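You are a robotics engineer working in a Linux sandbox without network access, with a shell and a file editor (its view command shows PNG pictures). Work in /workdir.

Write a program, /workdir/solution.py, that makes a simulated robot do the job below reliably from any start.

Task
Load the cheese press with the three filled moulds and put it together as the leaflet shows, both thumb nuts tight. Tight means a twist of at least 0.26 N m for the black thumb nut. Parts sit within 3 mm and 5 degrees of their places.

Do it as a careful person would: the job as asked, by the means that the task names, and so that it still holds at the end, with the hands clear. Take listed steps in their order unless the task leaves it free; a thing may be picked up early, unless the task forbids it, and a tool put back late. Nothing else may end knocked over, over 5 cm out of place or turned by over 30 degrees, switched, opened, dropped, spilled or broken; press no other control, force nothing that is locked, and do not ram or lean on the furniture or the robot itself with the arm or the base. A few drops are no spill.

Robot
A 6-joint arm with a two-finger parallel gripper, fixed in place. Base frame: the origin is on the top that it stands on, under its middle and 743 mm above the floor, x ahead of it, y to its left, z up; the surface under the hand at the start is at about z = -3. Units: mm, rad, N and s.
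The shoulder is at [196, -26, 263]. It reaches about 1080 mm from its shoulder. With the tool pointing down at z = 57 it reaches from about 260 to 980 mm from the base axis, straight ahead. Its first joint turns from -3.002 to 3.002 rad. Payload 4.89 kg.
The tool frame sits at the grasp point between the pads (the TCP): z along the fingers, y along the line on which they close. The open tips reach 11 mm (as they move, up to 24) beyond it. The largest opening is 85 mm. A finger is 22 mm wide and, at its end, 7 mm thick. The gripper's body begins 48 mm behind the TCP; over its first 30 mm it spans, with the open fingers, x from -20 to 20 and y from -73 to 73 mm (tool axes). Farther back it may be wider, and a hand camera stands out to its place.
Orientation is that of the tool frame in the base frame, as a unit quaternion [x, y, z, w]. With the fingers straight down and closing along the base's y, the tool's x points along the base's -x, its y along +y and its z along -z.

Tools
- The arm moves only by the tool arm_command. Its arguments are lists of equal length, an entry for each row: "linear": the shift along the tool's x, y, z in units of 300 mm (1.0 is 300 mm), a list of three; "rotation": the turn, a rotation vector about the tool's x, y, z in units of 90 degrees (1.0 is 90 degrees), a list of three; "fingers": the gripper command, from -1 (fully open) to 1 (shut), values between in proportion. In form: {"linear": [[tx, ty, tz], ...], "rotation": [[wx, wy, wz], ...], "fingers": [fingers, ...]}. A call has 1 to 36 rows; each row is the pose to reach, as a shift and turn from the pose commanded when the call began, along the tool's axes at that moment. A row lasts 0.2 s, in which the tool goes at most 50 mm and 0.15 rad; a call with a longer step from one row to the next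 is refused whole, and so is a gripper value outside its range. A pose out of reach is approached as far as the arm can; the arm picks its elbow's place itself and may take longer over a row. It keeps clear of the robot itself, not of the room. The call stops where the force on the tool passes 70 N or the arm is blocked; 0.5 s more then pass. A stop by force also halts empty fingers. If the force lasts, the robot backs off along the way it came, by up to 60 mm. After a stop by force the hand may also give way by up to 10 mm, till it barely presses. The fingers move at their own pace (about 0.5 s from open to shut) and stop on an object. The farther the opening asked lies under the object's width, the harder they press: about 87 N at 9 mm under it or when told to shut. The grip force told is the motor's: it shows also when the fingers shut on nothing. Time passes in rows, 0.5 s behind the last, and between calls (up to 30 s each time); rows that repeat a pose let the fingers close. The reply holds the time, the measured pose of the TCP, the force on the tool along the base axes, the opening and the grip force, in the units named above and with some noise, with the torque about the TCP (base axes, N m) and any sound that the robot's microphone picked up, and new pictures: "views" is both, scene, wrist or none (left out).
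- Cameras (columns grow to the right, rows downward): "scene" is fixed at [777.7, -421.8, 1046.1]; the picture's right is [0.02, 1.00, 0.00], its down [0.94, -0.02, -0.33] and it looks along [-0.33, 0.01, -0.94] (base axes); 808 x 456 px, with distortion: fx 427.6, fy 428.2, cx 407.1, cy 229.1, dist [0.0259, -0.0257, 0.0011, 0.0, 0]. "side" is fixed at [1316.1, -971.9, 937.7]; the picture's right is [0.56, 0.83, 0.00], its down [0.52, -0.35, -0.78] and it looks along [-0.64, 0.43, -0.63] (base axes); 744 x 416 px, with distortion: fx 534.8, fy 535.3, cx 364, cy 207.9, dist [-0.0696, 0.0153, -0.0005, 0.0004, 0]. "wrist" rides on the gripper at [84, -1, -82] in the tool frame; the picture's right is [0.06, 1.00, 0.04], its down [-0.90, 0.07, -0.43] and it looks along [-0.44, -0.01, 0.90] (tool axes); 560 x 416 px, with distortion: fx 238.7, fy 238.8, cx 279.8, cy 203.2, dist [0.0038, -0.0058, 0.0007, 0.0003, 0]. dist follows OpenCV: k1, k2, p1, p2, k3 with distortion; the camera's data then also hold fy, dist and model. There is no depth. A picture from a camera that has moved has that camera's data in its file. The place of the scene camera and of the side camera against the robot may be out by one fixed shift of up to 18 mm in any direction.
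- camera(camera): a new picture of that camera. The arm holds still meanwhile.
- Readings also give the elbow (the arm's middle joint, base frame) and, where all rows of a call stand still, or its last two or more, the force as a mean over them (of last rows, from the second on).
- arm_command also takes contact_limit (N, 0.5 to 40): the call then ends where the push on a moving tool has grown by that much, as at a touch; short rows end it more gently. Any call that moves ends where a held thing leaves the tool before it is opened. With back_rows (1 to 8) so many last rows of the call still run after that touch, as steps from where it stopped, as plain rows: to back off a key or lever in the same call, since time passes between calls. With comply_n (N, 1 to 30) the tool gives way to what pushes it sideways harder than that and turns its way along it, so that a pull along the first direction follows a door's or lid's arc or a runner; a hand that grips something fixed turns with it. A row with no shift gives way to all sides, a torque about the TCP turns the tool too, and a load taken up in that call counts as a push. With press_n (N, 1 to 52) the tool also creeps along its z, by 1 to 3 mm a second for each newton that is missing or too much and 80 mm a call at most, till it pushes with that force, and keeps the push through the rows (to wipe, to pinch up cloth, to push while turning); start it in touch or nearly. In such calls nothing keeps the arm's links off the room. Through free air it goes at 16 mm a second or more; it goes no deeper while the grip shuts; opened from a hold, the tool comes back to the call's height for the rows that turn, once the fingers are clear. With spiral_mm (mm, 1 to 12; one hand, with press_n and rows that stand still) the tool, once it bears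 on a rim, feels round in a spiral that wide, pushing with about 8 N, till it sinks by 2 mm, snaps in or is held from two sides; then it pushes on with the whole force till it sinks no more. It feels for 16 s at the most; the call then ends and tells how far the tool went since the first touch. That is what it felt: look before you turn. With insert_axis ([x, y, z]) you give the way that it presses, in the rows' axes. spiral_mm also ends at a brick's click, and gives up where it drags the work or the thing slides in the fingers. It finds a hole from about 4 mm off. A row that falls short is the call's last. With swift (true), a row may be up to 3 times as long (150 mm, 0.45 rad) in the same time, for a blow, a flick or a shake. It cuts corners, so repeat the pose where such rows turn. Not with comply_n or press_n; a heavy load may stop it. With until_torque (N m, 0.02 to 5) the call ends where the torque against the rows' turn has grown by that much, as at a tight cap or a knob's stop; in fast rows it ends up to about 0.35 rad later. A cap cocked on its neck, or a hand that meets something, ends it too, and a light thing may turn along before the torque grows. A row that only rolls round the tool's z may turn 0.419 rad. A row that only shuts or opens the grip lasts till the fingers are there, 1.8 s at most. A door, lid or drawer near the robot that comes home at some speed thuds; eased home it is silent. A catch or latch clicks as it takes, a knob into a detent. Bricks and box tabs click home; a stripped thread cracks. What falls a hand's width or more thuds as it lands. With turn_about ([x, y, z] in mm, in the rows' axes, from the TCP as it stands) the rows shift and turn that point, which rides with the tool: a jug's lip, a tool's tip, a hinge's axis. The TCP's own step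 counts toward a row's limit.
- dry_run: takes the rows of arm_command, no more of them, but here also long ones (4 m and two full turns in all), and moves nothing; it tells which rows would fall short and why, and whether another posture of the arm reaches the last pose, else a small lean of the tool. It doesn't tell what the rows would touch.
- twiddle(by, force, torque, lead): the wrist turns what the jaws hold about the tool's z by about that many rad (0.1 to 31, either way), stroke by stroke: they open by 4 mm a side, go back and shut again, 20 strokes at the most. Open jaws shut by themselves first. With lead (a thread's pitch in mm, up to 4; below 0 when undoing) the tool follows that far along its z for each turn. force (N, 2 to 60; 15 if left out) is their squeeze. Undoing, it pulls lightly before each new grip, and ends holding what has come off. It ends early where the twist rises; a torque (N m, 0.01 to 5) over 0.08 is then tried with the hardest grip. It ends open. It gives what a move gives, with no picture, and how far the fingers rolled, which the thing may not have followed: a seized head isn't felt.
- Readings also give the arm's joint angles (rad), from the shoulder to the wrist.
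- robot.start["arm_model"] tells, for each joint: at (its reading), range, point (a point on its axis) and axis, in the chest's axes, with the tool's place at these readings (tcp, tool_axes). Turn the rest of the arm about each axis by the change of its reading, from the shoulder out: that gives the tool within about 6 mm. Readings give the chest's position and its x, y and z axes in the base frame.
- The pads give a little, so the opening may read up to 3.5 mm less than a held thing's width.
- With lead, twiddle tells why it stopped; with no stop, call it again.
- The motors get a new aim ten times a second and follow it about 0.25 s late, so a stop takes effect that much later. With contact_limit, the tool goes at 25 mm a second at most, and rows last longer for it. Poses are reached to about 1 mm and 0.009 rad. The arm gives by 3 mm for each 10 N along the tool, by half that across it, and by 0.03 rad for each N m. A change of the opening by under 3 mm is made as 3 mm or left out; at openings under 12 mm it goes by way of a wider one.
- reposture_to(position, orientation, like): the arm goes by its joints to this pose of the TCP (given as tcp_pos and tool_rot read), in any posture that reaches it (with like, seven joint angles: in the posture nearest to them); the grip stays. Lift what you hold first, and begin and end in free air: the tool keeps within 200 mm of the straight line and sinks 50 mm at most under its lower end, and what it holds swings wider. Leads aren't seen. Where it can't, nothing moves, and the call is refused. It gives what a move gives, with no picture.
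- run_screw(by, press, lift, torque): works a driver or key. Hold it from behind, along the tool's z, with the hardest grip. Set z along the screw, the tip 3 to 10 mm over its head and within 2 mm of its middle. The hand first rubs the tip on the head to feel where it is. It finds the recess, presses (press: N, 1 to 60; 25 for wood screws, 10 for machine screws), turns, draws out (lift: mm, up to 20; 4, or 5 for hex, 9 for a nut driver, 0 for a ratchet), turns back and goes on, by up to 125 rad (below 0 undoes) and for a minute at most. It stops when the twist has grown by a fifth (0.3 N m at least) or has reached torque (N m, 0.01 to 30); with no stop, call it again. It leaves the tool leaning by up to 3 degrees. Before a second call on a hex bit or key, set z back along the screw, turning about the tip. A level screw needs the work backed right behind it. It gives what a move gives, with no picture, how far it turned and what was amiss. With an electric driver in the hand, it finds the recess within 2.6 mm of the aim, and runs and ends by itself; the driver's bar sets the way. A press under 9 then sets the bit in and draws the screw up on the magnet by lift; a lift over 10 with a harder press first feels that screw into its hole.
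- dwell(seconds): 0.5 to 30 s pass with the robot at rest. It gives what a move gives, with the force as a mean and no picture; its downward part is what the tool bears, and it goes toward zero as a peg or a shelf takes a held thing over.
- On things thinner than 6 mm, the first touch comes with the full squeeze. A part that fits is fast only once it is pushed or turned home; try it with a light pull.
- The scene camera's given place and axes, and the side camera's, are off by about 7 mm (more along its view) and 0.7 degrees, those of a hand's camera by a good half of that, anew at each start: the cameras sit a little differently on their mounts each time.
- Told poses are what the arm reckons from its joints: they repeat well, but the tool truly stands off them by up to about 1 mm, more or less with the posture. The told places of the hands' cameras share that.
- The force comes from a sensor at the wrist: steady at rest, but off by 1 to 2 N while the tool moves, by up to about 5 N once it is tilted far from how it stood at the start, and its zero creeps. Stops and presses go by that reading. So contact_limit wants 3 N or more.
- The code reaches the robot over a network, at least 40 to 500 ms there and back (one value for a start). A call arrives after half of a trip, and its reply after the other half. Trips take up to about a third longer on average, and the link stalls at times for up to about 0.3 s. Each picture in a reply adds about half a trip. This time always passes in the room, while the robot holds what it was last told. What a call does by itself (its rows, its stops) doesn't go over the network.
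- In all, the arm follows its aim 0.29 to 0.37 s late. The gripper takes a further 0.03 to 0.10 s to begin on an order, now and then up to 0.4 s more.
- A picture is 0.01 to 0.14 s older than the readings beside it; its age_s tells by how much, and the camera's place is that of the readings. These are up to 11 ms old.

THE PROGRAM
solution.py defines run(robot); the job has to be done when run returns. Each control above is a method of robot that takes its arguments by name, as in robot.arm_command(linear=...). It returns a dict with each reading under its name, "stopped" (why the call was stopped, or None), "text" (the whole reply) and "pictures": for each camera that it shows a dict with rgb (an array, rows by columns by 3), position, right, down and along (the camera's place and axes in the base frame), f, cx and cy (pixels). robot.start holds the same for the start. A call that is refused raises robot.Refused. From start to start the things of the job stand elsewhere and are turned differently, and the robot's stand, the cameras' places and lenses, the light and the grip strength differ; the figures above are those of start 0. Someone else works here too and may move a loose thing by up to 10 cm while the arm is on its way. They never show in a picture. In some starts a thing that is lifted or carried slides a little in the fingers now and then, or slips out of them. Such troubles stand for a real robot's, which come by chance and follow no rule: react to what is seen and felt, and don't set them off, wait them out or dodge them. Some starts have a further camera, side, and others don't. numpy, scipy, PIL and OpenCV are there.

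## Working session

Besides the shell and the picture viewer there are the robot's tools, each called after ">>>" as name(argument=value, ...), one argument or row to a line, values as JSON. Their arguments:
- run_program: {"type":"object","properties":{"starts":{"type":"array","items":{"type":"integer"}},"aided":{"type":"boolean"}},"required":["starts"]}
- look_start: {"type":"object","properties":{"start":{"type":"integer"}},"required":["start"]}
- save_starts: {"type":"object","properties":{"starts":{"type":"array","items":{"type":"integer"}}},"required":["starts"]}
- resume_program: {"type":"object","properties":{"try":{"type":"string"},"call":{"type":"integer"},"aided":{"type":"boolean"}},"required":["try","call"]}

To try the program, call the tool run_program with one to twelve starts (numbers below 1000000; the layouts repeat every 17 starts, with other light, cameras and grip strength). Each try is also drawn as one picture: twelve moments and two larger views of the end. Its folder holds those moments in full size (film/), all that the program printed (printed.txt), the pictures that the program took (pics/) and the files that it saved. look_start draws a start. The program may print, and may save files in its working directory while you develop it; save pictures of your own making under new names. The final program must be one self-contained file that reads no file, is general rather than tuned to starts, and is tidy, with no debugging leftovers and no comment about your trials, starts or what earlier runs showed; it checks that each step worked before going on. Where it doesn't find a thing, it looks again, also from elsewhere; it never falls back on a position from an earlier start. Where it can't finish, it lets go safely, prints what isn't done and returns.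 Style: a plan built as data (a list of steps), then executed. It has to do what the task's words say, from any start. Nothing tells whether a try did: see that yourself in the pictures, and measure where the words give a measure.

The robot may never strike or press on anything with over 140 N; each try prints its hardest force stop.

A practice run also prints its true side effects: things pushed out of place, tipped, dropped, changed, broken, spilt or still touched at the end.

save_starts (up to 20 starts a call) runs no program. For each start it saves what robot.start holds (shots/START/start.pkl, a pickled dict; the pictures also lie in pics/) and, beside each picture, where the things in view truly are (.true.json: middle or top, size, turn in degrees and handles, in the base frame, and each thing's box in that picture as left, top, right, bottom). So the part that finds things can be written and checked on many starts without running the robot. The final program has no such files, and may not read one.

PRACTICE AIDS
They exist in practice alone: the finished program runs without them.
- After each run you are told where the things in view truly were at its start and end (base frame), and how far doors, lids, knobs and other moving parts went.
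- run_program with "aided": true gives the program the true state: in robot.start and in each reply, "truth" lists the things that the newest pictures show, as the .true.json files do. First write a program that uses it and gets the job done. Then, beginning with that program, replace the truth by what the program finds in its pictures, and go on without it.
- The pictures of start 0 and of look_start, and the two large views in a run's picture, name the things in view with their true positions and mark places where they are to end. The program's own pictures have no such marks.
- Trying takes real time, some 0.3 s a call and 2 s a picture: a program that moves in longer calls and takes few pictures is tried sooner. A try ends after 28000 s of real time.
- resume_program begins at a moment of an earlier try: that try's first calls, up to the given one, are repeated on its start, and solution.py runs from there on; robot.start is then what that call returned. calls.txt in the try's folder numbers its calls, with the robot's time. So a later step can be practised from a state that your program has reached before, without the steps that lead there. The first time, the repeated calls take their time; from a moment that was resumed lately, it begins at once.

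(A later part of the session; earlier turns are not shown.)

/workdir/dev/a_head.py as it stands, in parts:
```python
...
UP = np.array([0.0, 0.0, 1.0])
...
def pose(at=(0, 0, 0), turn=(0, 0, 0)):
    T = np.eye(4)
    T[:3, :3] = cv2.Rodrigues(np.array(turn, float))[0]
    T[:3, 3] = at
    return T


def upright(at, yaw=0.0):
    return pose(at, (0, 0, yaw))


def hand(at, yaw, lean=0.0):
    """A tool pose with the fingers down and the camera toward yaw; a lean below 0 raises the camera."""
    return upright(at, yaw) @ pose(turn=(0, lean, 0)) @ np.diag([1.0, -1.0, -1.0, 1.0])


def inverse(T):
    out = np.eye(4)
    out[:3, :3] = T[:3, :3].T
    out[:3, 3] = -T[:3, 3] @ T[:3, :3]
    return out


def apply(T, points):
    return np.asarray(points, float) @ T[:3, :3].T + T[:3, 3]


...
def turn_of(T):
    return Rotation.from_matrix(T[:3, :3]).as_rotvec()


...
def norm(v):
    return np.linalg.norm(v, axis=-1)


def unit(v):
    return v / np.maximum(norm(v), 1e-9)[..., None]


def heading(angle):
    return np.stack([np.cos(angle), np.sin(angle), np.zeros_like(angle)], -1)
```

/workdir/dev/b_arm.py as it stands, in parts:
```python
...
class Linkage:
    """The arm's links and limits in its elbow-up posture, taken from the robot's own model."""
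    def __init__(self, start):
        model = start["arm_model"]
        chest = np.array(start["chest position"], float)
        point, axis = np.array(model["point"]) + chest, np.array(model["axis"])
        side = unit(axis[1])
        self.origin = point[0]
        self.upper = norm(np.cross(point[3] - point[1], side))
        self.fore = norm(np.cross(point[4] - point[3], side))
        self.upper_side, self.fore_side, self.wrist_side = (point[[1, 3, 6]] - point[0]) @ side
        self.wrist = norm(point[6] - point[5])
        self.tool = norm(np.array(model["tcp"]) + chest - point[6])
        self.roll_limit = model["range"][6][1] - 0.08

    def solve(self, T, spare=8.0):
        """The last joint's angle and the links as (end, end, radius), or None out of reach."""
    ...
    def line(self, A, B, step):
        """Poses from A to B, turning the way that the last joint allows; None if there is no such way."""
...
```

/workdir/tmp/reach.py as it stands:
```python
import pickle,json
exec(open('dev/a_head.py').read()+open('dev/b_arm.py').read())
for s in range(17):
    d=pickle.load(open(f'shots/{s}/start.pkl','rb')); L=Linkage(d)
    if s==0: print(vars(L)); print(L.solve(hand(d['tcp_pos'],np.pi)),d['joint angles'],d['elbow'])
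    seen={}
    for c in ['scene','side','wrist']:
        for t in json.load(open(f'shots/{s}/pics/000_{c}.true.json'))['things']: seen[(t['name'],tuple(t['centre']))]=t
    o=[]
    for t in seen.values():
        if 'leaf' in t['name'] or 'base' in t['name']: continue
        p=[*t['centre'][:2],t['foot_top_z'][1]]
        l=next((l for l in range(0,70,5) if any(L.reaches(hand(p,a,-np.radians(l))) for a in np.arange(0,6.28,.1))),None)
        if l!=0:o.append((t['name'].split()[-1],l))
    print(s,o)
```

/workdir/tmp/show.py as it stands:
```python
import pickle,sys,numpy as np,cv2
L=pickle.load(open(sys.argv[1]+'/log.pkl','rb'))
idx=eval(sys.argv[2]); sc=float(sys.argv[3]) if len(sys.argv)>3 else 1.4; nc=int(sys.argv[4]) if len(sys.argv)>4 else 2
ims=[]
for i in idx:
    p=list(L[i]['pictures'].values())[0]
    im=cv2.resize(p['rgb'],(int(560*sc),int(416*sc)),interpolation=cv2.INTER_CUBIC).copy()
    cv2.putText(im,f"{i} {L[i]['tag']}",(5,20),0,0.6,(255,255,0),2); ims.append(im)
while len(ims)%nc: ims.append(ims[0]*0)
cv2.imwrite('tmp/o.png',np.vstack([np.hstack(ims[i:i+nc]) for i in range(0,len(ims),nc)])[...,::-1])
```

>>> run_program(
  starts=[0,1,5,15],
  aided=true,
)

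```text
start 0: the program ran to its end; ended at 103 s after 73 calls; force stops 0; side effects: none; picture: runs/004_start0/film.png
truly, at the start (base frame, mm): cheese press base middle [534.0, -468.0, 74.0], turned -167.0 degrees; filled cheese mould middle [459.0, -822.0, 29.0], turned -68.0 degrees; blue follower middle [531.0, -853.0, 19.0], turned 170.0 degrees; filled cheese mould middle [484.0, -746.0, 29.0], turned 70.0 degrees; blue follower middle [551.0, -782.0, 19.0], turned -124.0 degrees; filled cheese mould middle [488.0, -661.0, 29.0], turned 152.0 degrees; blue follower middle [561.0, -666.0, 19.0], turned 115.0 degrees; wooden press bar middle [585.0, -199.0, 21.0], turned 0.0 degrees; steel top bar middle [594.0, -132.0, 16.0], turned -179.0 degrees; white drip block middle [595.0, -262.0, 13.0], turned -4.0 degrees; red spring middle [443.0, 48.0, 12.0], turned 72.0 degrees; red spring middle [523.0, -62.0, 19.0], turned 76.0 degrees; black thumb nut middle [612.0, -6.0, 9.0], turned 19.0 degrees; black thumb nut middle [676.0, -89.0, 16.0], turned 25.0 degrees; cheese press leaflet middle [221.0, -453.0, 124.0], turned 100.0 degrees
truly, at the end (base frame, mm): cheese press base middle [534.0, -468.0, 74.0], turned -167.0 degrees; filled cheese mould middle [459.0, -822.0, 29.0], turned -68.0 degrees; blue follower middle [531.0, -853.0, 19.0], turned 170.0 degrees; filled cheese mould middle [515.0, -714.0, 29.0], turned 70.0 degrees; blue follower middle [551.0, -782.0, 19.0], turned -124.0 degrees; filled cheese mould middle [488.0, -661.0, 29.0], turned 152.0 degrees; blue follower middle [561.0, -666.0, 19.0], turned 115.0 degrees; wooden press bar middle [585.0, -199.0, 21.0], turned 0.0 degrees; steel top bar middle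 [594.0, -132.0, 16.0], turned -179.0 degrees; white drip block middle [595.0, -262.0, 13.0], turned -4.0 degrees; red spring middle [443.0, 48.0, 12.0], turned 72.0 degrees; red spring middle [523.0, -62.0, 19.0], turned 76.0 degrees; black thumb nut middle [612.0, -6.0, 9.0], turned 19.0 degrees; black thumb nut middle [676.0, -89.0, 16.0], turned 25.0 degrees; steel curd tray middle [515.0, -743.0, 3.0], turned 81.0 degrees
new cal {'name': 'press parts board', 'centre': [589.0, -166.0, 7.0], 'size': [252.0, 271.0, 20.0], 'yaw': 86.0, 'tilt': 0, 'foot_top_z': [-3.0, 16.0]}
new cal {'name': 'steel curd tray', 'centre': [515.0, -743.0, 3.0], 'size': [270.0, 185.0, 13.0], 'yaw': 81.0, 'tilt': 0, 'foot_top_z': [-3.0, 9.0]}
white drip block 180.0
wooden press bar 180.0
steel top bar 180.0
red spring 180.0
red spring 180.0
black thumb nut 180.0
black thumb nut 180.0
filled cheese mould 180.0
filled cheese mould 180.0
new near filled cheese mould {'name': 'filled cheese mould', 'centre': [515.0, -714.0, 29.0], 'size': [47.0, 47.0, 56.0], 'yaw': 70.0, 'tilt': 0, 'foot_top_z': [1.0, 57.0]}
blue follower 170.0
blue follower 180.0

start 1: the program ran to its end; ended at 94 s after 72 calls; force stops 0; side effects: none; picture: runs/004_start1/film.png
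truly, at the start (base frame, mm): cheese press base middle [641.0, -163.0, 72.0], turned 149.0 degrees; filled cheese mould middle [331.0, -360.0, 25.0], turned 162.0 degrees; blue follower middle [468.0, -496.0, 10.0], turned 139.0 degrees; filled cheese mould middle [477.0, -244.0, 25.0], turned 107.0 degrees; blue follower middle [422.0, -361.0, 14.0], turned 165.0 degrees; filled cheese mould middle [403.0, -269.0, 25.0], turned -89.0 degrees; blue follower middle [588.0, -368.0, 10.0], turned 82.0 degrees; wooden press bar middle [844.0, 103.0, 17.0], turned -46.0 degrees; steel top bar middle [892.0, 123.0, 12.0], turned 132.0 degrees; white drip block middle [777.0, 52.0, 8.0], turned -55.0 degrees; red spring middle [914.0, 288.0, 7.0], turned 115.0 degrees; red spring middle [933.0, 184.0, 15.0], turned 155.0 degrees; black thumb nut middle [948.0, 129.0, 12.0], turned 109.0 degrees; black thumb nut middle [1008.0, 103.0, 12.0], turned -19.0 degrees; press parts board middle [861.0, 99.0, 2.0], turned 38.0 degrees; cheese press leaflet middle [391.0, 49.0, 123.0], turned 37.0 degrees
truly, at the end (base frame, mm): cheese press base middle [641.0, -163.0, 72.0], turned 149.0 degrees; filled cheese mould middle [331.0, -360.0, 25.0], turned 162.0 degrees; blue follower middle [468.0, -496.0, 10.0], turned 139.0 degrees; filled cheese mould middle [477.0, -244.0, 25.0], turned 107.0 degrees; blue follower middle [422.0, -361.0, 14.0], turned 165.0 degrees; filled cheese mould middle [403.0, -269.0, 25.0], turned -89.0 degrees; blue follower middle [588.0, -368.0, 10.0], turned 82.0 degrees; wooden press bar middle [844.0, 103.0, 17.0], turned -46.0 degrees; steel top bar middle [892.0, 123.0, 12.0], turned 132.0 degrees; white drip block middle [777.0, 52.0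, 8.0], turned -55.0 degrees; red spring middle [914.0, 288.0, 7.0], turned 115.0 degrees; red spring middle [933.0, 184.0, 15.0], turned 155.0 degrees; black thumb nut middle [948.0, 129.0, 12.0], turned 109.0 degrees; black thumb nut middle [1008.0, 103.0, 12.0], turned -19.0 degrees; steel curd tray middle [429.0, -304.0, -2.0], turned 60.0 degrees; cheese press leaflet middle [395.0, 31.0, 123.0], turned 41.0 degrees
new cal {'name': 'steel curd tray', 'centre': [429.0, -304.0, -2.0], 'size': [278.0, 182.0, 12.0], 'yaw': 60.0, 'tilt': 0, 'foot_top_z': [-9.0, 4.0]}
white drip block 180.0
wooden press bar 180.0
steel top bar 180.0
red spring 180.0
red spring 180.0
black thumb nut 180.0
black thumb nut 180.0
filled cheese mould 180.0
new far filled cheese mould {'name': 'cheese press leaflet', 'centre': [395.0, 31.0, 123.0], 'size': [418.0, 192.0, 264.0], 'yaw': 41.0, 'tilt': 0, 'foot_top_z': [-9.0, 256.0]}
filled cheese mould 180.0
blue follower 180.0
blue follower 180.0

start 5: the program ran to its end; ended at 95 s after 67 calls; force stops 0; side effects: none; picture: runs/004_start5/film.png
truly, at the start (base frame, mm): cheese press base middle [484.0, -494.0, 81.0], turned -101.0 degrees; filled cheese mould middle [400.0, -888.0, 30.0], turned 88.0 degrees; blue follower middle [589.0, -868.0, 14.0], turned -161.0 degrees; filled cheese mould middle [417.0, -817.0, 30.0], turned 136.0 degrees; blue follower middle [595.0, -745.0, 14.0], turned 168.0 degrees; filled cheese mould middle [400.0, -702.0, 30.0], turned -93.0 degrees; blue follower middle [490.0, -782.0, 18.0], turned -97.0 degrees; wooden press bar middle [553.0, -182.0, 21.0], turned -24.0 degrees; steel top bar middle [563.0, -128.0, 16.0], turned -25.0 degrees; white drip block middle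 [513.0, -266.0, 12.0], turned -16.0 degrees; red spring middle [397.0, 26.0, 11.0], turned -161.0 degrees; red spring middle [549.0, -72.0, 19.0], turned -106.0 degrees; black thumb nut middle [611.0, -48.0, 16.0], turned 32.0 degrees; black thumb nut middle [695.0, -126.0, 16.0], turned -150.0 degrees; press parts board middle [549.0, -168.0, 5.0], turned 70.0 degrees
truly, at the end (base frame, mm): cheese press base middle [484.0, -494.0, 81.0], turned -101.0 degrees; filled cheese mould middle [400.0, -888.0, 30.0], turned 88.0 degrees; blue follower middle [589.0, -868.0, 14.0], turned -161.0 degrees; filled cheese mould middle [417.0, -817.0, 30.0], turned 136.0 degrees; blue follower middle [595.0, -745.0, 14.0], turned 168.0 degrees; filled cheese mould middle [400.0, -702.0, 30.0], turned -93.0 degrees; blue follower middle [490.0, -782.0, 18.0], turned -97.0 degrees; wooden press bar middle [553.0, -182.0, 21.0], turned -24.0 degrees; steel top bar middle [563.0, -128.0, 16.0], turned -25.0 degrees; white drip block middle [513.0, -266.0, 12.0], turned -16.0 degrees; red spring middle [397.0, 26.0, 11.0], turned -161.0 degrees; red spring middle [549.0, -72.0, 19.0], turned -106.0 degrees; black thumb nut middle [611.0, -48.0, 16.0], turned 32.0 degrees; black thumb nut middle [695.0, -126.0, 16.0], turned -150.0 degrees; steel curd tray middle [450.0, -806.0, 0.0], turned 90.0 degrees
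new cal {'name': 'cheese press leaflet', 'centre': [198.0, -491.0, 123.0], 'size': [410.0, 188.0, 259.0], 'yaw': 99.0, 'tilt': 0, 'foot_top_z': [-6.0, 252.0]}
new cal {'name': 'steel curd tray', 'centre': [450.0, -806.0, 0.0], 'size': [268.0, 187.0, 13.0], 'yaw': 90.0, 'tilt': 0, 'foot_top_z': [-6.0, 7.0]}
white drip block 180.0
wooden press bar 180.0
steel top bar 180.0
red spring 180.0
red spring 180.0
black thumb nut 180.0
black thumb nut 180.0
filled cheese mould 180.0
filled cheese mould 180.0
unreachable {'name': 'blue follower', 'centre': [589.0, -868.0, 14.0], 'size': [45.0, 45.0, 40.0], 'yaw': -161.0, 'tilt': 0, 'foot_top_z': [-6.0, 34.0]}
blue follower 180.0

start 15: the program ran to its end; ended at 117 s after 73 calls; force stops 0; side effects: none; picture: runs/004_start15/film.png
truly, at the start (base frame, mm): cheese press base middle [538.0, -329.0, 79.0], turned -167.0 degrees; filled cheese mould middle [436.0, -711.0, 33.0], turned 1.0 degrees; blue follower middle [532.0, -682.0, 22.0], turned 46.0 degrees; filled cheese mould middle [497.0, -594.0, 33.0], turned -120.0 degrees; blue follower middle [669.0, -619.0, 18.0], turned -41.0 degrees; filled cheese mould middle [529.0, -535.0, 33.0], turned -126.0 degrees; blue follower middle [663.0, -538.0, 18.0], turned -24.0 degrees; wooden press bar middle [522.0, -58.0, 25.0], turned -7.0 degrees; steel top bar middle [522.0, 8.0, 20.0], turned -2.0 degrees; white drip block middle [508.0, -168.0, 15.0], turned -5.0 degrees; red spring middle [398.0, 57.0, 23.0], turned 119.0 degrees; red spring middle [654.0, 122.0, 15.0], turned -85.0 degrees; black thumb nut middle [584.0, 68.0, 20.0], turned -135.0 degrees; black thumb nut middle [633.0, 83.0, 20.0], turned -100.0 degrees; press parts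 board middle [523.0, -27.0, 10.0], turned 92.0 degrees
truly, at the end (base frame, mm): cheese press base middle [538.0, -329.0, 79.0], turned -167.0 degrees; filled cheese mould middle [436.0, -711.0, 33.0], turned 1.0 degrees; blue follower middle [532.0, -682.0, 22.0], turned 46.0 degrees; filled cheese mould middle [497.0, -594.0, 33.0], turned -120.0 degrees; blue follower middle [669.0, -619.0, 18.0], turned -41.0 degrees; filled cheese mould middle [529.0, -535.0, 33.0], turned -126.0 degrees; blue follower middle [663.0, -538.0, 18.0], turned -24.0 degrees; wooden press bar middle [522.0, -58.0, 25.0], turned -7.0 degrees; steel top bar middle [522.0, 8.0, 20.0], turned -2.0 degrees; white drip block middle [508.0, -168.0, 15.0], turned -5.0 degrees; red spring middle [398.0, 57.0, 23.0], turned 119.0 degrees; red spring middle [654.0, 122.0, 15.0], turned -85.0 degrees; black thumb nut middle [584.0, 68.0, 20.0], turned -135.0 degrees; black thumb nut middle [633.0, 83.0, 20.0], turned -100.0 degrees; steel curd tray middle [495.0, -620.0, 6.0], turned 93.0 degrees; cheese press leaflet middle [270.0, -482.0, 130.0], turned 93.0 degrees
new cal {'name': 'cheese press leaflet', 'centre': [270.0, -482.0, 130.0], 'size': [412.0, 189.0, 260.0], 'yaw': 93.0, 'tilt': 0, 'foot_top_z': [0.0, 260.0]}
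new cal {'name': 'steel curd tray', 'centre': [495.0, -620.0, 6.0], 'size': [254.0, 184.0, 12.0], 'yaw': 93.0, 'tilt': 0, 'foot_top_z': [0.0, 12.0]}
white drip block 180.0
wooden press bar 180.0
steel top bar 180.0
red spring 180.0
red spring 180.0
black thumb nut 180.0
black thumb nut 180.0
filled cheese mould 180.0
filled cheese mould 180.0
blue follower 180.0
blue follower 180.0
```

```bash
cd /workdir; python3 - <<'E'
s=open('dev/b_arm.py').read()
s=s.replace("self.wrist = norm(point[6] - point[5])","self.wrist = norm(np.cross(point[6] - point[5], axis[6]))").replace('''self.tool = norm(np.array(model["tcp"]) + chest - point[6])''','''self.tool = (np.array(model["tcp"]) + chest - point[5]) @ axis[6]''')
open('dev/b_arm.py','w').write(s)
E
python3 tmp/reach.py | tail -17; cat > tmp/leafhit.py <<'E'
import pickle
exec(open('dev/a_head.py').read()+open('dev/b_arm.py').read())
L=pickle.load(open('runs/004_start1/log.pkl','rb')); K=Linkage(pickle.load(open('shots/1/start.pkl','rb')))
u,v=np.meshgrid(np.linspace(-209,209,40),np.linspace(0,1,30))
P=apply(upright([391,49,-9],np.radians(37)),np.stack([u,-96+192*v,264*v],-1).reshape(-1,3))
for r in L[:-1]:
    T=pose(r['tcp_pos'],Rotation.from_quat(r['tool_rot']).as_rotvec()); q,links=K.solve(T,-1)
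    D=[]
    for a,b,rad in links:
        t=np.clip((P-a)@(b-a)/((b-a)@(b-a)),0,1); D.append(round((norm(P-a-t[:,None]*(b-a))-rad).min()))
    print(r['tag'][:20],round(q,3),r['joint angles'][6],np.round(links[2][0]-r['elbow']),D)
E
python3 tmp/leafhit.py; python3 tmp/show.py runs/004_start1 "[0,1,4,7,9,11,14,17,20]" 0.95 3; cp tmp/o.png tmp/o1.png;  python3 tmp/show.py runs/004_start15 "[0,1,4,7,9,11,14,17,20]" 0.95 3
```

```text
0 [('follower', 15), ('follower', 5)]
1 [('nut', 10)]
2 [('mould', 5), ('follower', 10), ('mould', 20)]
3 []
4 []
5 [('mould', 10), ('follower', 30)]
6 [('mould', 20), ('follower', 10), ('follower', 5)]
7 [('follower', 5)]
8 [('follower', 5), ('mould', 25)]
9 [('follower', 15)]
10 [('mould', 10), ('follower', 20), ('follower', 5)]
11 [('nut', 10)]
12 []
13 [('follower', 5)]
14 [('mould', 5), ('follower', 35), ('follower', 5)]
15 []
16 [('follower', 15)]
cal -2.802 -2.801 [-0. -0.  0.] [52, 326, 349, 399, 387, 389]
cal -1.28 -1.281 [-0. -0.  0.] [79, 322, 325, 306, 295, 325]
cal 0.048 0.049 [-0. -0. -0.] [58, 353, 304, 284, 267, 331]
cal 1.36 1.361 [0. 0. 1.] [26, 348, 339, 375, 360, 387]
cal 1.616 1.616 [-0.  0.  0.] [48, 314, 295, 265, 250, 283]
cal -1.524 -1.525 [-0.  0. -0.] [48, 314, 295, 263, 249, 282]
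far white drip block -2.268 -2.267 [-0.  0. -1.] [91, 283, 278, 224, 212, 240]
near white drip bloc -2.294 -2.293 [ 0.  0. -0.] [77, 244, 257, 195, 182, 214]
far wooden press bar -2.351 -2.351 [0. 0. 0.] [90, 242, 271, 251, 236, 282]
near wooden press ba -2.379 -2.379 [ 0.  0. -0.] [73, 200, 245, 225, 210, 262]
far steel top bar -2.291 -2.292 [ 0. -0.  0.] [81, 199, 246, 276, 260, 317]
near steel top bar -2.318 -2.318 [-1.  0.  1.] [60, 155, 218, 252, 235, 298]
far red spring 1.914 1.913 [-0. -0.  0.] [72, 120, 171, 296, 278, 356]
near red spring 1.947 1.946 [ 1.  0. -0.] [50, 68, 127, 270, 251, 343]
far red spring 1.913 1.913 [-0. -0.  0.] [61, 142, 205, 325, 309, 370]
near red spring 1.937 1.939 [0. 0. 0.] [43, 94, 168, 286, 268, 343]
far black thumb nut 1.913 1.915 [ 0. -1.  0.] [49, 141, 211, 345, 328, 384]
near black thumb nut 1.948 1.946 [ 1. -1. -0.] [28, 92, 177, 304, 287, 353]
far black thumb nut 1.916 1.918 [-1.  0.  1.] [21, 96, 184, 398, 382, 435]
near black thumb nut 1.927 1.927 [-0.  1.  1.] [7, 77, 173, 383, 367, 423]
far filled cheese mo 1.717 1.717 [ 0. -0. -0.] [-46, 367, 291, 292, 277, 322]
near filled cheese m 1.798 1.798 [ 0. -1.  0.] [-37, 359, 263, 247, 231, 276]
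far filled cheese mo 1.746 1.745 [-0. -1.  0.] [9, 366, 282, 285, 269, 311]
near filled cheese m 1.815 1.813 [ 1. -0.  0.] [16, 349, 251, 235, 218, 260]
far blue follower 1.834 1.833 [-0. -1. -0.] [-27, 348, 364, 427, 411, 454]
near blue follower 1.888 1.887 [0. 0. 0.] [-24, 339, 352, 380, 364, 409]
far blue follower 1.766 1.766 [0. 0. 1.] [-22, 360, 306, 316, 301, 343]
near blue follower 1.832 1.833 [ 0. -0. -0.] [-16, 348, 287, 271, 257, 298]
```

View /workdir/tmp/o1.png

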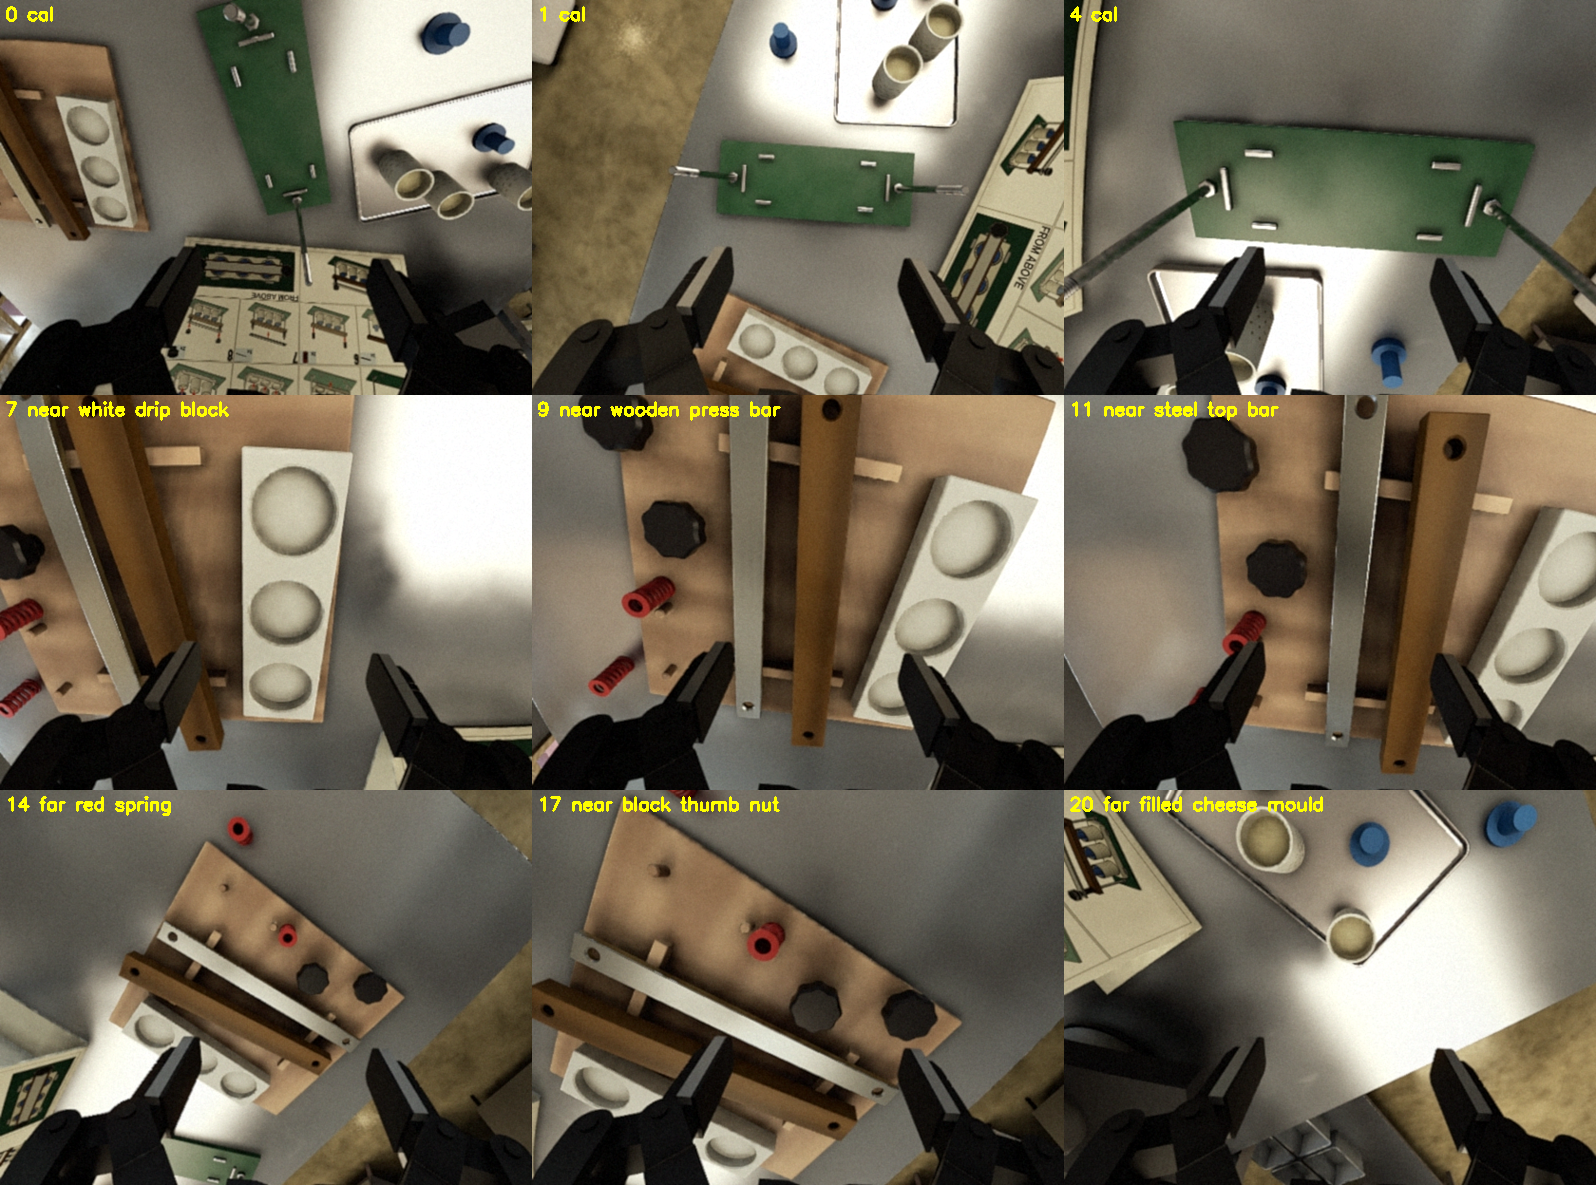

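View /workdir/tmp/o.png

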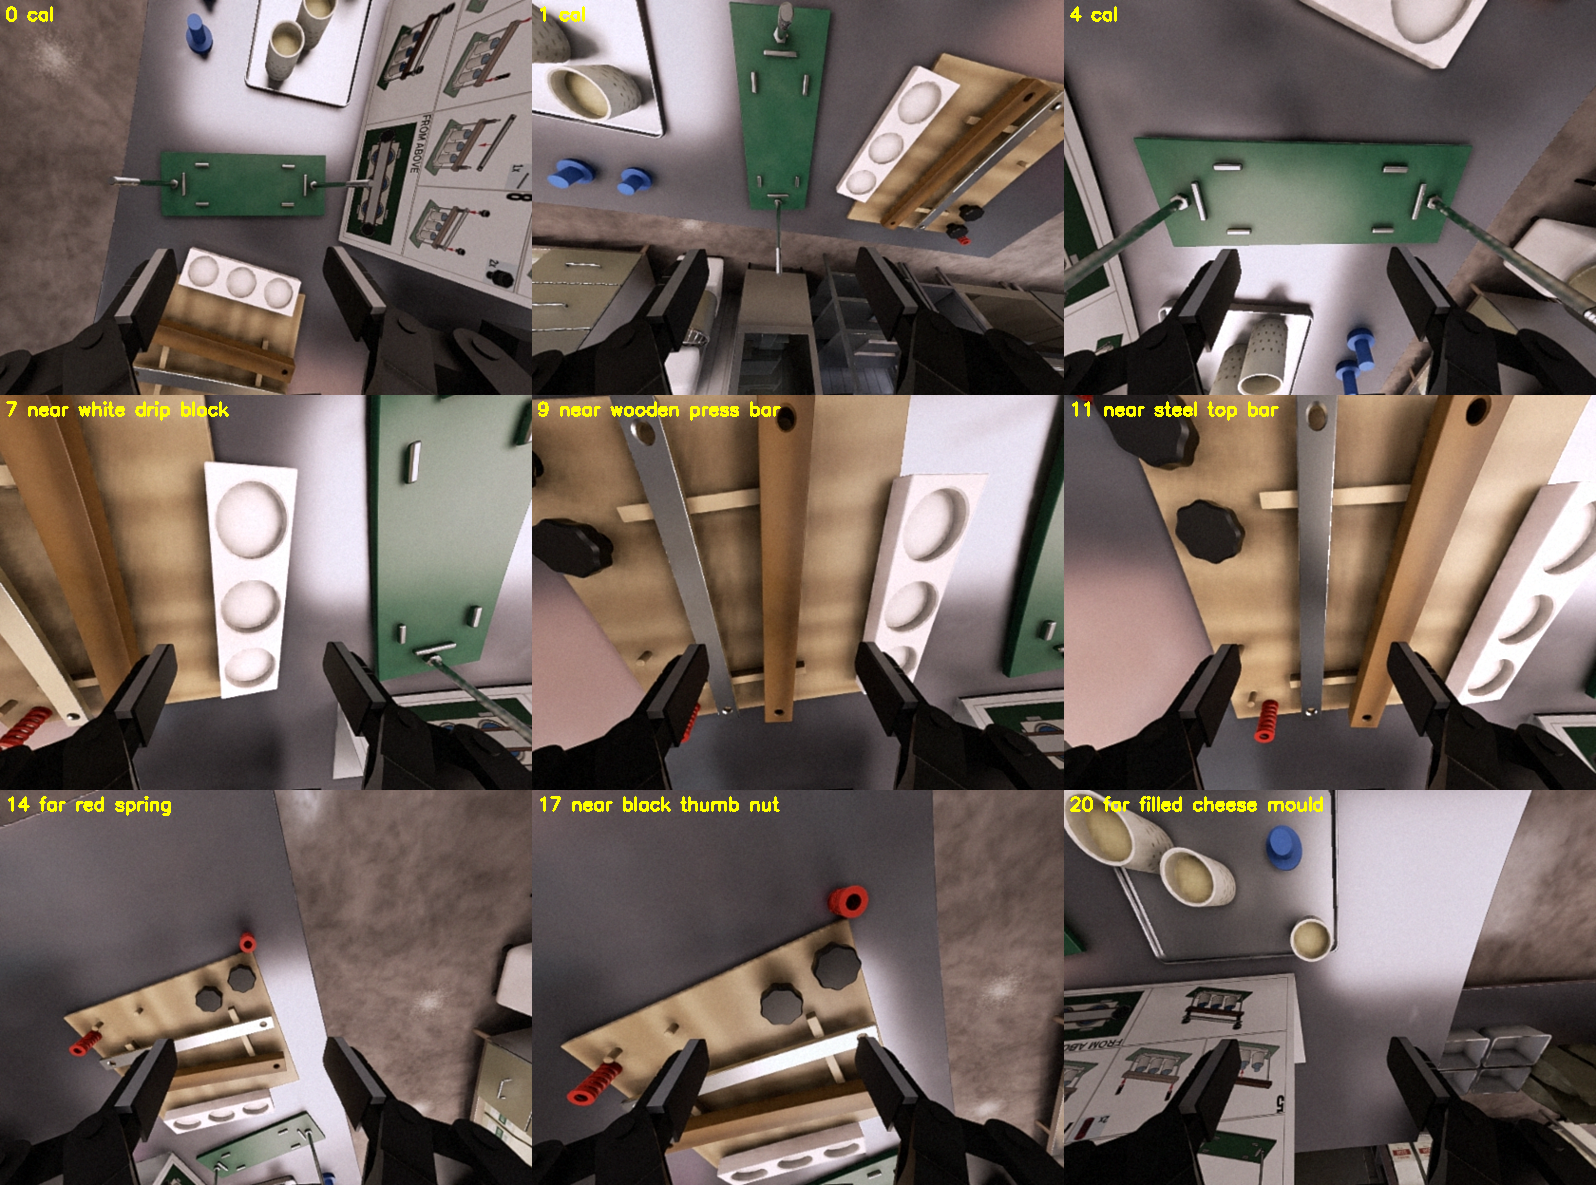

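```bash
cd /workdir; cat > dev/c_shapes.py <<'E'

# --------------------------------------------------------------------------------------- shapes

class Box:
    def __init__(self, x, y, z):
        self.low, self.high = np.sort(np.array([x, y, z], float), axis=1).T

    def edges(self, spacing):
        for k in range(3):
            count = max(2, int((self.high[k] - self.low[k]) / spacing))
            share = (np.arange(count) + 1) / (count + 1)
            i, j = (k + 1) % 3, (k + 2) % 3
            for a, b in itertools.product((self.low, self.high), repeat=2):
                points = np.empty((count, 3))
                points[:, i], points[:, j] = a[i], b[j]
                points[:, k] = self.low[k] + share * (self.high[k] - self.low[k])
                yield points, np.tile(np.eye(3)[k], (count, 1))

    def outline(self, eye, spacing):
        return ()

    def hides(self, eye, points):
        way = points - eye + 1e-9
        a, b = (self.low + 0.05 - eye) / way, (self.high - 0.05 - eye) / way
        enter, leave = np.minimum(a, b).max(-1), np.maximum(a, b).min(-1)
        return (enter < leave) & (enter < 1) & (leave > 0)

    def distance(self, points):
        out = np.maximum(self.low - points, points - self.high)
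        return norm(np.maximum(out, 0)) + np.minimum(out.max(-1), 0)

    def skin(self, spacing):
        axes = [np.linspace(a, b, 2 + int((b - a) / spacing)) for a, b in zip(self.low, self.high)]
        points = np.stack(np.meshgrid(*axes), -1).reshape(-1, 3)
        return points[self.distance(points) > -1e-6]


class Ring:
    """The rim of a hole or a recess."""

    def __init__(self, radius, z, x=0.0):
        self.radius, self.z, self.middle = radius, np.atleast_1d(z), np.array([x, 0.0, 0.0])

    def edges(self, spacing):
        count = max(20, int(2 * np.pi * self.radius / spacing))
        angle = np.arange(count) * 2 * np.pi / count
        for z in self.z:
            yield self.middle + z * UP + self.radius * heading(angle), heading(angle + np.pi / 2)

    def outline(self, eye, spacing):
        return ()

    def hides(self, eye, points):
        return np.zeros(len(points), bool)

    def skin(self, spacing):
        return np.zeros((0, 3))


class Drum(Ring):
    """A cylinder along z."""

    def outline(self, eye, spacing):
        x, y = (eye - self.middle)[:2]
        if np.hypot(x, y) > 1.1 * self.radius:
            z = np.linspace(*self.z, 4 + int(np.ptp(self.z) / spacing))[1:-1]
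            for sign in (-1, 1):
                angle = np.arctan2(y, x) + sign * np.arccos(self.radius / np.hypot(x, y))
                yield self.middle + self.radius * heading(angle) + z[:, None] * UP, np.tile(UP, (len(z), 1))

    def hides(self, eye, points, inset=0.05):
        start, way = eye - self.middle, points - eye + 1e-9
        a, b = (way[:, :2] ** 2).sum(1), way[:, :2] @ start[:2]
        root = np.sqrt(np.maximum(b * b - a * (start[:2] @ start[:2] - (self.radius - inset) ** 2), 0))
        low, high = (self.z[0] + 0.05 - eye[2]) / way[:, 2], (self.z[1] - 0.05 - eye[2]) / way[:, 2]
        enter = np.maximum((-b - root) / a, np.minimum(low, high))
        leave = np.minimum((-b + root) / a, np.maximum(low, high))
        return (enter < leave) & (enter < 1) & (leave > 0)

    def skin(self, spacing):
        rings = Ring(self.radius, np.linspace(*self.z, 2 + int(np.ptp(self.z) / spacing)), self.middle[0])
        return np.vstack([points for points, _ in rings.edges(spacing)])


class Star(Drum):
    """A knob with eight lobes, one of them on x."""

    def __init__(self, radius, flats, z):
        super().__init__(radius, z)
        self.depth = radius - flats

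    def edges(self, spacing):
        angle = (np.arange(64) + 0.5) * np.pi / 32
        rim = (self.radius - self.depth * np.abs(np.sin(4 * angle)))[:, None] * heading(angle)
        for z in self.z:
            yield rim + z * UP, unit(np.roll(rim, -1, 0) - np.roll(rim, 1, 0))

    def outline(self, eye, spacing):
        return ()

    def hides(self, eye, points):
        return super().hides(eye, points, self.depth + 0.05)


class Shape:
    """A thing at scale 1, made of simple solids."""

    def __init__(self, name, solids, spacing):
        self.name, self.solids, self.spacing = name, solids, spacing
        self.lines = [line for solid in solids for line in solid.edges(spacing)]
        self.skin = np.vstack([solid.skin(6.0) for solid in solids])
        self.bounds = Box(*zip(self.skin.min(0), self.skin.max(0)))
        self.length, self.width, self.height = self.bounds.high - self.bounds.low

    def hides(self, eye, points):
        return np.any([solid.hides(eye, points) for solid in self.solids], 0)

    def edges(self, eye):
        """Points, directions and line numbers of the edges that can be seen from the eye."""
        lines = self.lines + [line for solid in self.solids for line in solid.outline(eye, self.spacing)]
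        points, along = (np.vstack(column) for column in zip(*lines))
        number = np.repeat(np.arange(len(lines)), [len(line[0]) for line in lines])
        seen = ~self.hides(eye, points)
        return points[seen], along[seen], number[seen]


def slab(length, width, z, x=0.0, y=0.0):
    return Box((x - length / 2, x + length / 2), (y - width / 2, y + width / 2), z)

E
cat > dev/d_see.py <<'E'

# --------------------------------------------------------------------------------------- seeing

def hand_boxes(opening):
    """The fingers, their links, the gripper's body and the camera, in the tool frame."""
    half = opening / 2
    tip = finger_reach(opening)
    boxes = []
    for sign in (-1, 1):
        boxes += [Box((-11, 11), (sign * half, sign * (half + 7.5)), (tip - 20, tip)),
                  Box((-11, 11), (sign * half, sign * (half + 14)), (tip - 38, tip - 20)),
                  Box((-19, 19), (sign * max(half - 14, 0), sign * (half + 31)), (tip - 62, tip - 38))]
    return boxes + [Box((-20, 20), (-55 - 0.43 * half, 55 + 0.43 * half), (-100, tip - 62)),
                    Box((-55, 40), (-42, 42), (-150, -78)), Box((40, 104), (-20, 20), (-125, -72))]


def finger_reach(opening):
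    """How far the finger tips stand beyond the TCP."""
    return np.sqrt(57.0 ** 2 - (opening / 2 - 6) ** 2) - 32.8


class View:
    """A picture and the place it was taken from."""

    def __init__(self, picture, opening=None):
        self.rgb = cv2.GaussianBlur(picture["rgb"].astype(np.float32), (0, 0), 0.7)
        self.told = np.eye(4)
        self.told[:3] = np.transpose([picture[key] for key in ("right", "down", "along", "position")])
        self.told = pose(self.told[:3, 3], turn_of(self.told))
        self.T = self.told
        self.tool = None
        self.opening = opening
        self.focal = np.array([picture["f"], picture.get("fy", picture["f"])])
        self.centre = np.array([picture["cx"], picture["cy"]])
        self.dist = np.array(picture.get("dist", np.zeros(5)), float)

    def pixels(self, local):
        """Where points, given in the camera's frame, show."""
        xy = np.clip(local[..., :2] / np.maximum(local[..., 2:], 1e-3), -1.7, 1.7)
        x, y = xy[..., 0], xy[..., 1]
        k1, k2, p1, p2, k3 = self.dist
        r2 = x * x + y * y
        gain = 1 + r2 * (k1 + r2 * (k2 + r2 * k3))
        bent = np.stack([x * gain + 2 * p1 * x * y + p2 * (r2 + 2 * x * x),
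                         y * gain + p1 * (r2 + 2 * y * y) + 2 * p2 * x * y], -1)
        corner = 1.15 * norm(self.centre / self.focal)
        return np.where(r2[..., None] < corner ** 2, bent, xy * 2) * self.focal + self.centre

    def project(self, points):
        return self.pixels(apply(inverse(self.T), points))

    def rays(self, pixels):
        plain = (np.array(pixels, float).reshape(-1, 1, 2) - self.centre) / self.focal
        xy = cv2.undistortPoints(plain, np.eye(3), self.dist)[:, 0]
        return np.c_[xy, np.ones(len(xy))] @ self.T[:3, :3].T

    def shows(self, points, margin=3):
        """Which points lie in the picture and are not behind the hand."""
        pixels = self.project(points)
        size = np.array(self.rgb.shape[1::-1])
        good = np.all((pixels > margin) & (pixels < size - 1 - margin), -1)
        if self.tool is not None:
            to_tool = inverse(self.tool)
            eye, local = apply(to_tool, self.T[:3, 3]), apply(to_tool, points)
            for box in hand_boxes(self.opening)[:7]:
                good &= ~Box(*zip(box.low - 1.5, box.high + 1.5)).hides(eye, local)
        return good

    def sample(self, pixels, image=None):
        image = self.rgb if image is None else image
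        flat = pixels.reshape(-1, pixels.shape[-2], 2).astype(np.float32)
        values = cv2.remap(image, flat, None, cv2.INTER_LINEAR, borderMode=cv2.BORDER_REPLICATE)
        return values.reshape(pixels.shape[:-1] + image.shape[2:])

    def edges_near(self, pixels, normals, reach):
        """The offset along each normal to the likeliest edge, and that edge's contrast."""
        steps = np.arange(-np.ceil(2 * reach) - 2, np.ceil(2 * reach) + 3) / 2
        across = pixels[:, None] + steps[:, None] * normals[:, None]
        along = (normals[:, ::-1] * (1, -1))[:, None]
        profile = sum(self.sample(across + k * along) for k in (-1.2, 0, 1.2)) / 3
        slope = norm(profile[:, 2:] - profile[:, :-2])
        left, middle, right = slope[:, :-2], slope[:, 1:-1], slope[:, 2:]
        worth = middle * (middle >= left) * (middle > right) * np.exp(-(steps[2:-2] / reach) ** 2)
        pick = np.arange(len(pixels)), worth.argmax(1)
        fine = 0.25 * (right[pick] - left[pick]) / np.maximum(2 * middle[pick] - left[pick] - right[pick], 1e-6)
        found = worth[pick] > 0
        return np.where(found, steps[2:-2][pick[1]] + fine, reach), middle[pick] * found


class Match:
    """A shape's edges, paired with the edges next to them in one view."""

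    def __init__(self, shape, view, to_camera, reach, others):
        self.view = view
        points, along, number = shape.edges(np.linalg.inv(to_camera)[:3, 3])
        world = apply(view.T @ to_camera, points)
        seen = view.shows(world)
        for other in others:
            seen &= ~other.hides(view.T[:3, 3], world)
        self.points, along, self.number = points[seen], along[seen], number[seen]
        self.pixels = view.pixels(apply(to_camera, self.points))
        run = view.pixels(apply(to_camera, self.points + along * 0.5)) - self.pixels
        self.normals = unit(run)[:, ::-1] * (1, -1)
        self.offset = self.contrast = self.share = np.zeros(len(self.points))
        if len(self.points):
            self.offset, self.contrast = view.edges_near(self.pixels, self.normals, reach)
            gap = self.pixels[:, None] - self.pixels
            crowded = ((self.number[:, None] != self.number) & (norm(gap) < 4 + shape.spacing * norm(run)[:, None])
                       & (np.abs((gap * self.normals[:, None]).sum(-1)) < 3)).any(1)
            self.share = np.minimum(norm(run) * shape.spacing, 1) * np.where(crowded, 0.25, 1)
            self.share *= np.where(self.points[:, 2] < 0.01, 0.3, 1)
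        self.weight = self.share * self.contrast ** 2 / (self.contrast ** 2 + 8.0 ** 2)

    def errors(self, to_camera):
        moved = self.view.pixels(apply(to_camera, self.points)) - self.pixels
        return (moved * self.normals).sum(1) - self.offset


class Fit:
    """Fits a shape's edges to views.

    place(x, view) gives the matrix from the shape to the camera; x is expected within spread of 0.
    """

    def __init__(self, shape, views, place, spread, reaches=(6, 4, 3, 2, 2), others=()):
        spread = np.asarray(spread, float)
        free = np.flatnonzero(spread)
        self.x = np.zeros(len(spread))

        def errors(x):
            return np.concatenate([match.errors(place(x, match.view)) for match in self.matches])

        for reach in reaches:
            self.matches = [Match(shape, view, place(self.x, view), reach, others) for view in views]
            weight = np.concatenate([match.weight for match in self.matches])
            error = errors(self.x)
            slopes = np.stack([(errors(self.x + 0.01 * step) - error) * 100 for step in np.diag(spread)[free]], 1)
            change = np.zeros(len(free))
            for width in np.geomspace(reach, max(0.12 * reach, 0.35), 6):
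                trust = weight / (1 + ((error + slopes @ change) / width) ** 2)
                change = -np.linalg.solve(slopes.T @ (slopes * trust[:, None]) + np.eye(len(free)),
                                          slopes.T @ (trust * error) + self.x[free] / spread[free])
            self.x[free] += change * spread[free]
        self.error = errors(self.x)
        share = np.concatenate([match.share for match in self.matches])
        self.amount = share.sum()
        self.support = (weight * np.exp(-(self.error / 1.2) ** 2)).sum() / max(self.amount, 8)

E
cat > dev/load.py <<'E'
import pickle,glob,json,sys,time,os
for f in sorted(glob.glob('/workdir/dev/[a-z]_*.py')): exec(compile(open(f).read(),f,'exec'))
def reading_pose(r): return pose(r['tcp_pos'],Rotation.from_quat(r['tool_rot']).as_rotvec())
def wrist_views(L):
    V=[]
    for r in L:
        if 'wrist' in r['pictures']:
            v=View(r['pictures']['wrist'],r['opening']); v.tool=reading_pose(r); v.tag=r['tag']; v.truth=r.get('truth'); V.append(v)
    return V
def draw(m,k=3,size=None):
    im=cv2.resize(np.clip(m.view.rgb,0,255).astype(np.uint8),None,fx=k,fy=k,interpolation=cv2.INTER_CUBIC)
    for p,n,o,w in zip(m.pixels,m.normals,m.offset,m.weight):
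        a=tuple(np.int32(np.round((p+.5)*k-.5))); b=tuple(np.int32(np.round((p+n*o+.5)*k-.5)))
        cv2.line(im,a,b,(255,255,0),1); cv2.circle(im,a,1,(255,0,255) if w>.4 else (0,255,255),-1)
    if size and len(m.pixels):
        c=(m.pixels.min(0)+m.pixels.max(0))/2*k; h=(np.ptp(m.pixels,axis=0).max()/2+10)*k
        f=size/(2*h); im=cv2.warpAffine(im,np.array([[f,0,-f*(c[0]-h)],[0,f,-f*(c[1]-h)]]),(size,size),flags=cv2.INTER_AREA)
    elif size: im=cv2.resize(im,(size,size))
    return im
def sheet(ims,nc,name='tmp/o.png'):
    ims=list(ims)
    while len(ims)%nc: ims.append(ims[0]*0)
    cv2.imwrite(name,np.vstack([np.hstack(ims[i:i+nc]) for i in range(0,len(ims),nc)])[...,::-1])
E
cat > tmp/cal.py <<'E'
exec(open('dev/load.py').read())
def mk(q):
    pl,rh,sx,sy,sl,sw,ex,el,px,pr,ph,L,W=q
    S=[slab(L,W,(0,pl))]+[slab(sl,sw,(pl,pl+rh),a*sx,b*sy) for a in(-1,1) for b in(-1,1)]+[slab(sw,el,(pl,pl+rh),a*ex) for a in(-1,1)]+[Drum(pr,(pl+6,ph),a*px) for a in(-1,1)]
    return Shape('base',S,4.3)
q=np.array([10,5,76,34,22,5,106.5,40,122.5,4,165,290,110.])
D=[]
for run in sys.argv[1:]:
    L=pickle.load(open(run+'/log.pkl','rb')); t=pickle.load(open(run+'/truth.pkl','rb'))['cheese press base'][0]
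    D.append(dict(V=[v for v in wrist_views(L) if v.tag=='cal'],t=t,x=np.r_[t['centre'][:2],t['foot_top_z'][0],np.radians(t['yaw']),t['size'][0]/290,np.zeros(6)],run=run))
def pl(x,v): return inverse(v.told@pose(x[5:8],x[8:11]))@upright(x[:3],x[3])@np.diag([x[4]]*3+[1])
for it in range(6):
    sh=mk(q); H=np.zeros((len(q),)*2); g=np.zeros(len(q))
    for d in D:
        f=Fit(sh,d['V'],lambda x,v:pl(d['x']+x,v),[10,10,10,.1,.05,4,4,4,.01,.01,.01],(8,6,4,3,2) if it==0 else (2,2)); d['x']=d['x']+f.x; d['f']=f
        for v in d['V']: v.T=v.told@pose(d['x'][5:8],d['x'][8:11])
        J=[];e=[];w=[]
        for v in d['V']:
            M=pl(d['x'],v); m=Match(sh,v,M,2,()); eye=np.linalg.inv(M)[:3,3]
            allp=lambda s:np.vstack([l[0] for l in s.lines+[l for so in s.solids for l in so.outline(eye,s.spacing)]])
            P=allp(sh); idx=norm(m.points[:,None]-P).argmin(1); e0=m.errors(M); cols=[]
            for k in range(11): dx=np.zeros(11);dx[k]=1e-4; cols.append((m.errors(pl(d['x']+dx,v))-e0)/1e-4)
            for k in range(len(q)):
                dq=q.copy();dq[k]+=1e-4; m.points=allp(mk(dq))[idx]; cols.append((m.errors(M)-e0)/1e-4)
            J.append(np.array(cols).T);e.append(e0);w.append(m.weight/(1+(e0/.5)**2))
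        J=np.vstack(J);e=np.concatenate(e);w=np.concatenate(w)
        A=J.T@(J*w[:,None]);b=J.T@(w*e); S=A[11:,:11]@np.linalg.inv(A[:11,:11])
        H+=A[11:,11:]-S@A[:11,11:]; g+=b[11:]-S@b[:11]
    H[11,11]+=1e9
    q=q-np.linalg.solve(H+np.eye(len(q)),g); print(q.round(2))
np.set_printoptions(suppress=True,linewidth=200)
for d in D:
    t=d['t'];x=d['x'];f=d['f']
    print(d['run'],(x[:3]-[*t['centre'][:2],t['foot_top_z'][0]]).round(2),round(np.degrees(x[3])-t['yaw'],2),round(x[4]*290,1),t['size'],x[5:8].round(1),np.degrees(x[8:]).round(2),'sup',round(f.support,2),np.median(abs(f.error)).round(2))
    print('    ',[Fit(sh,[v],lambda y,v:pl(x+y,v),[3,3,3,0,0,0,0,0,0,0,0],(2,2)).x[:3].round(1).tolist() for v in d['V']])
    pickle.dump(x,open(d['run']+'/cal.pkl','wb'))
sheet([draw(m,3,780) for m in D[1]['f'].matches[0::1][:2]+D[1]['f'].matches[4:5]+D[3]['f'].matches[4:5]],2)
E
time python3 tmp/cal.py runs/004_start{0,1,5,15}
```

```text
[  9.86   5.28  75.75  33.87  21.79   5.04 106.18  39.63 122.39   3.85
 164.44 290.   109.83]
[  9.66   5.37  75.63  33.79  21.71   5.09 106.05  39.39 122.37   3.76
 164.01 290.   109.74]
[  9.44   5.39  75.56  33.75  21.68   5.11 105.99  39.23 122.39   3.72
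 163.64 290.   109.69]
[  9.21   5.4   75.52  33.73  21.68   5.13 105.97  39.13 122.4    3.69
 163.34 290.   109.68]
[  8.98   5.4   75.49  33.72  21.68   5.14 105.96  39.07 122.42   3.68
 163.07 290.   109.66]
[  8.76   5.4   75.48  33.72  21.69   5.14 105.95  39.01 122.42   3.67
 162.83 290.   109.66]
runs/004_start0 [-0.39 -0.3  -0.41] -0.58 271.7 [271.0, 103.0, 154.0] [1.6 4.1 0.6] [-0.14 -0.01  0.12] sup 0.68 0.41
     [[0.1, 0.1, -0.0], [-0.3, -0.0, 1.2], [-0.1, 0.1, 0.3], [-0.4, -0.1, -0.6], [0.1, 0.0, -0.0], [-0.0, -0.1, 0.1]]
runs/004_start1 [-0.18  0.46  0.98] -0.35 285.3 [285.0, 108.0, 162.0] [-2.6 -3.8 -6.9] [-0.37  0.15  0.16] sup 0.67 0.37
     [[-0.5, 0.3, -0.3], [0.1, 0.1, -0.2], [-0.5, 0.1, 0.2], [0.1, 0.1, 0.6], [0.0, -0.1, -0.2], [-0.0, -0.1, 0.2]]
runs/004_start5 [ 0.4  -0.32  1.06] -0.43 309.4 [308.0, 117.0, 175.0] [ 1.1 -1.5 -5.3] [0.12 0.12 0.55] sup 0.68 0.4
     [[-0.1, 0.1, 0.2], [-0.1, 0.3, -0.1], [-0.0, -0.0, -0.2], [-0.2, 0.3, -0.4], [0.2, -0.1, 0.2], [0.1, -0.1, -0.1]]
runs/004_start15 [ 0.96 -0.22  1.16] -0.12 277.8 [279.0, 106.0, 158.0] [-0.1  1.6  8.8] [-0.13 -0.   -0.15] sup 0.7 0.34
     [[0.2, -0.1, -0.1], [0.0, -0.0, 0.0], [0.0, -0.1, 0.1], [-0.1, 0.0, -0.1], [-0.0, 0.1, 0.2], [-0.2, 0.1, -0.3]]
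real	0m16.031s
user	0m17.927s
sys	0m0.748s
```

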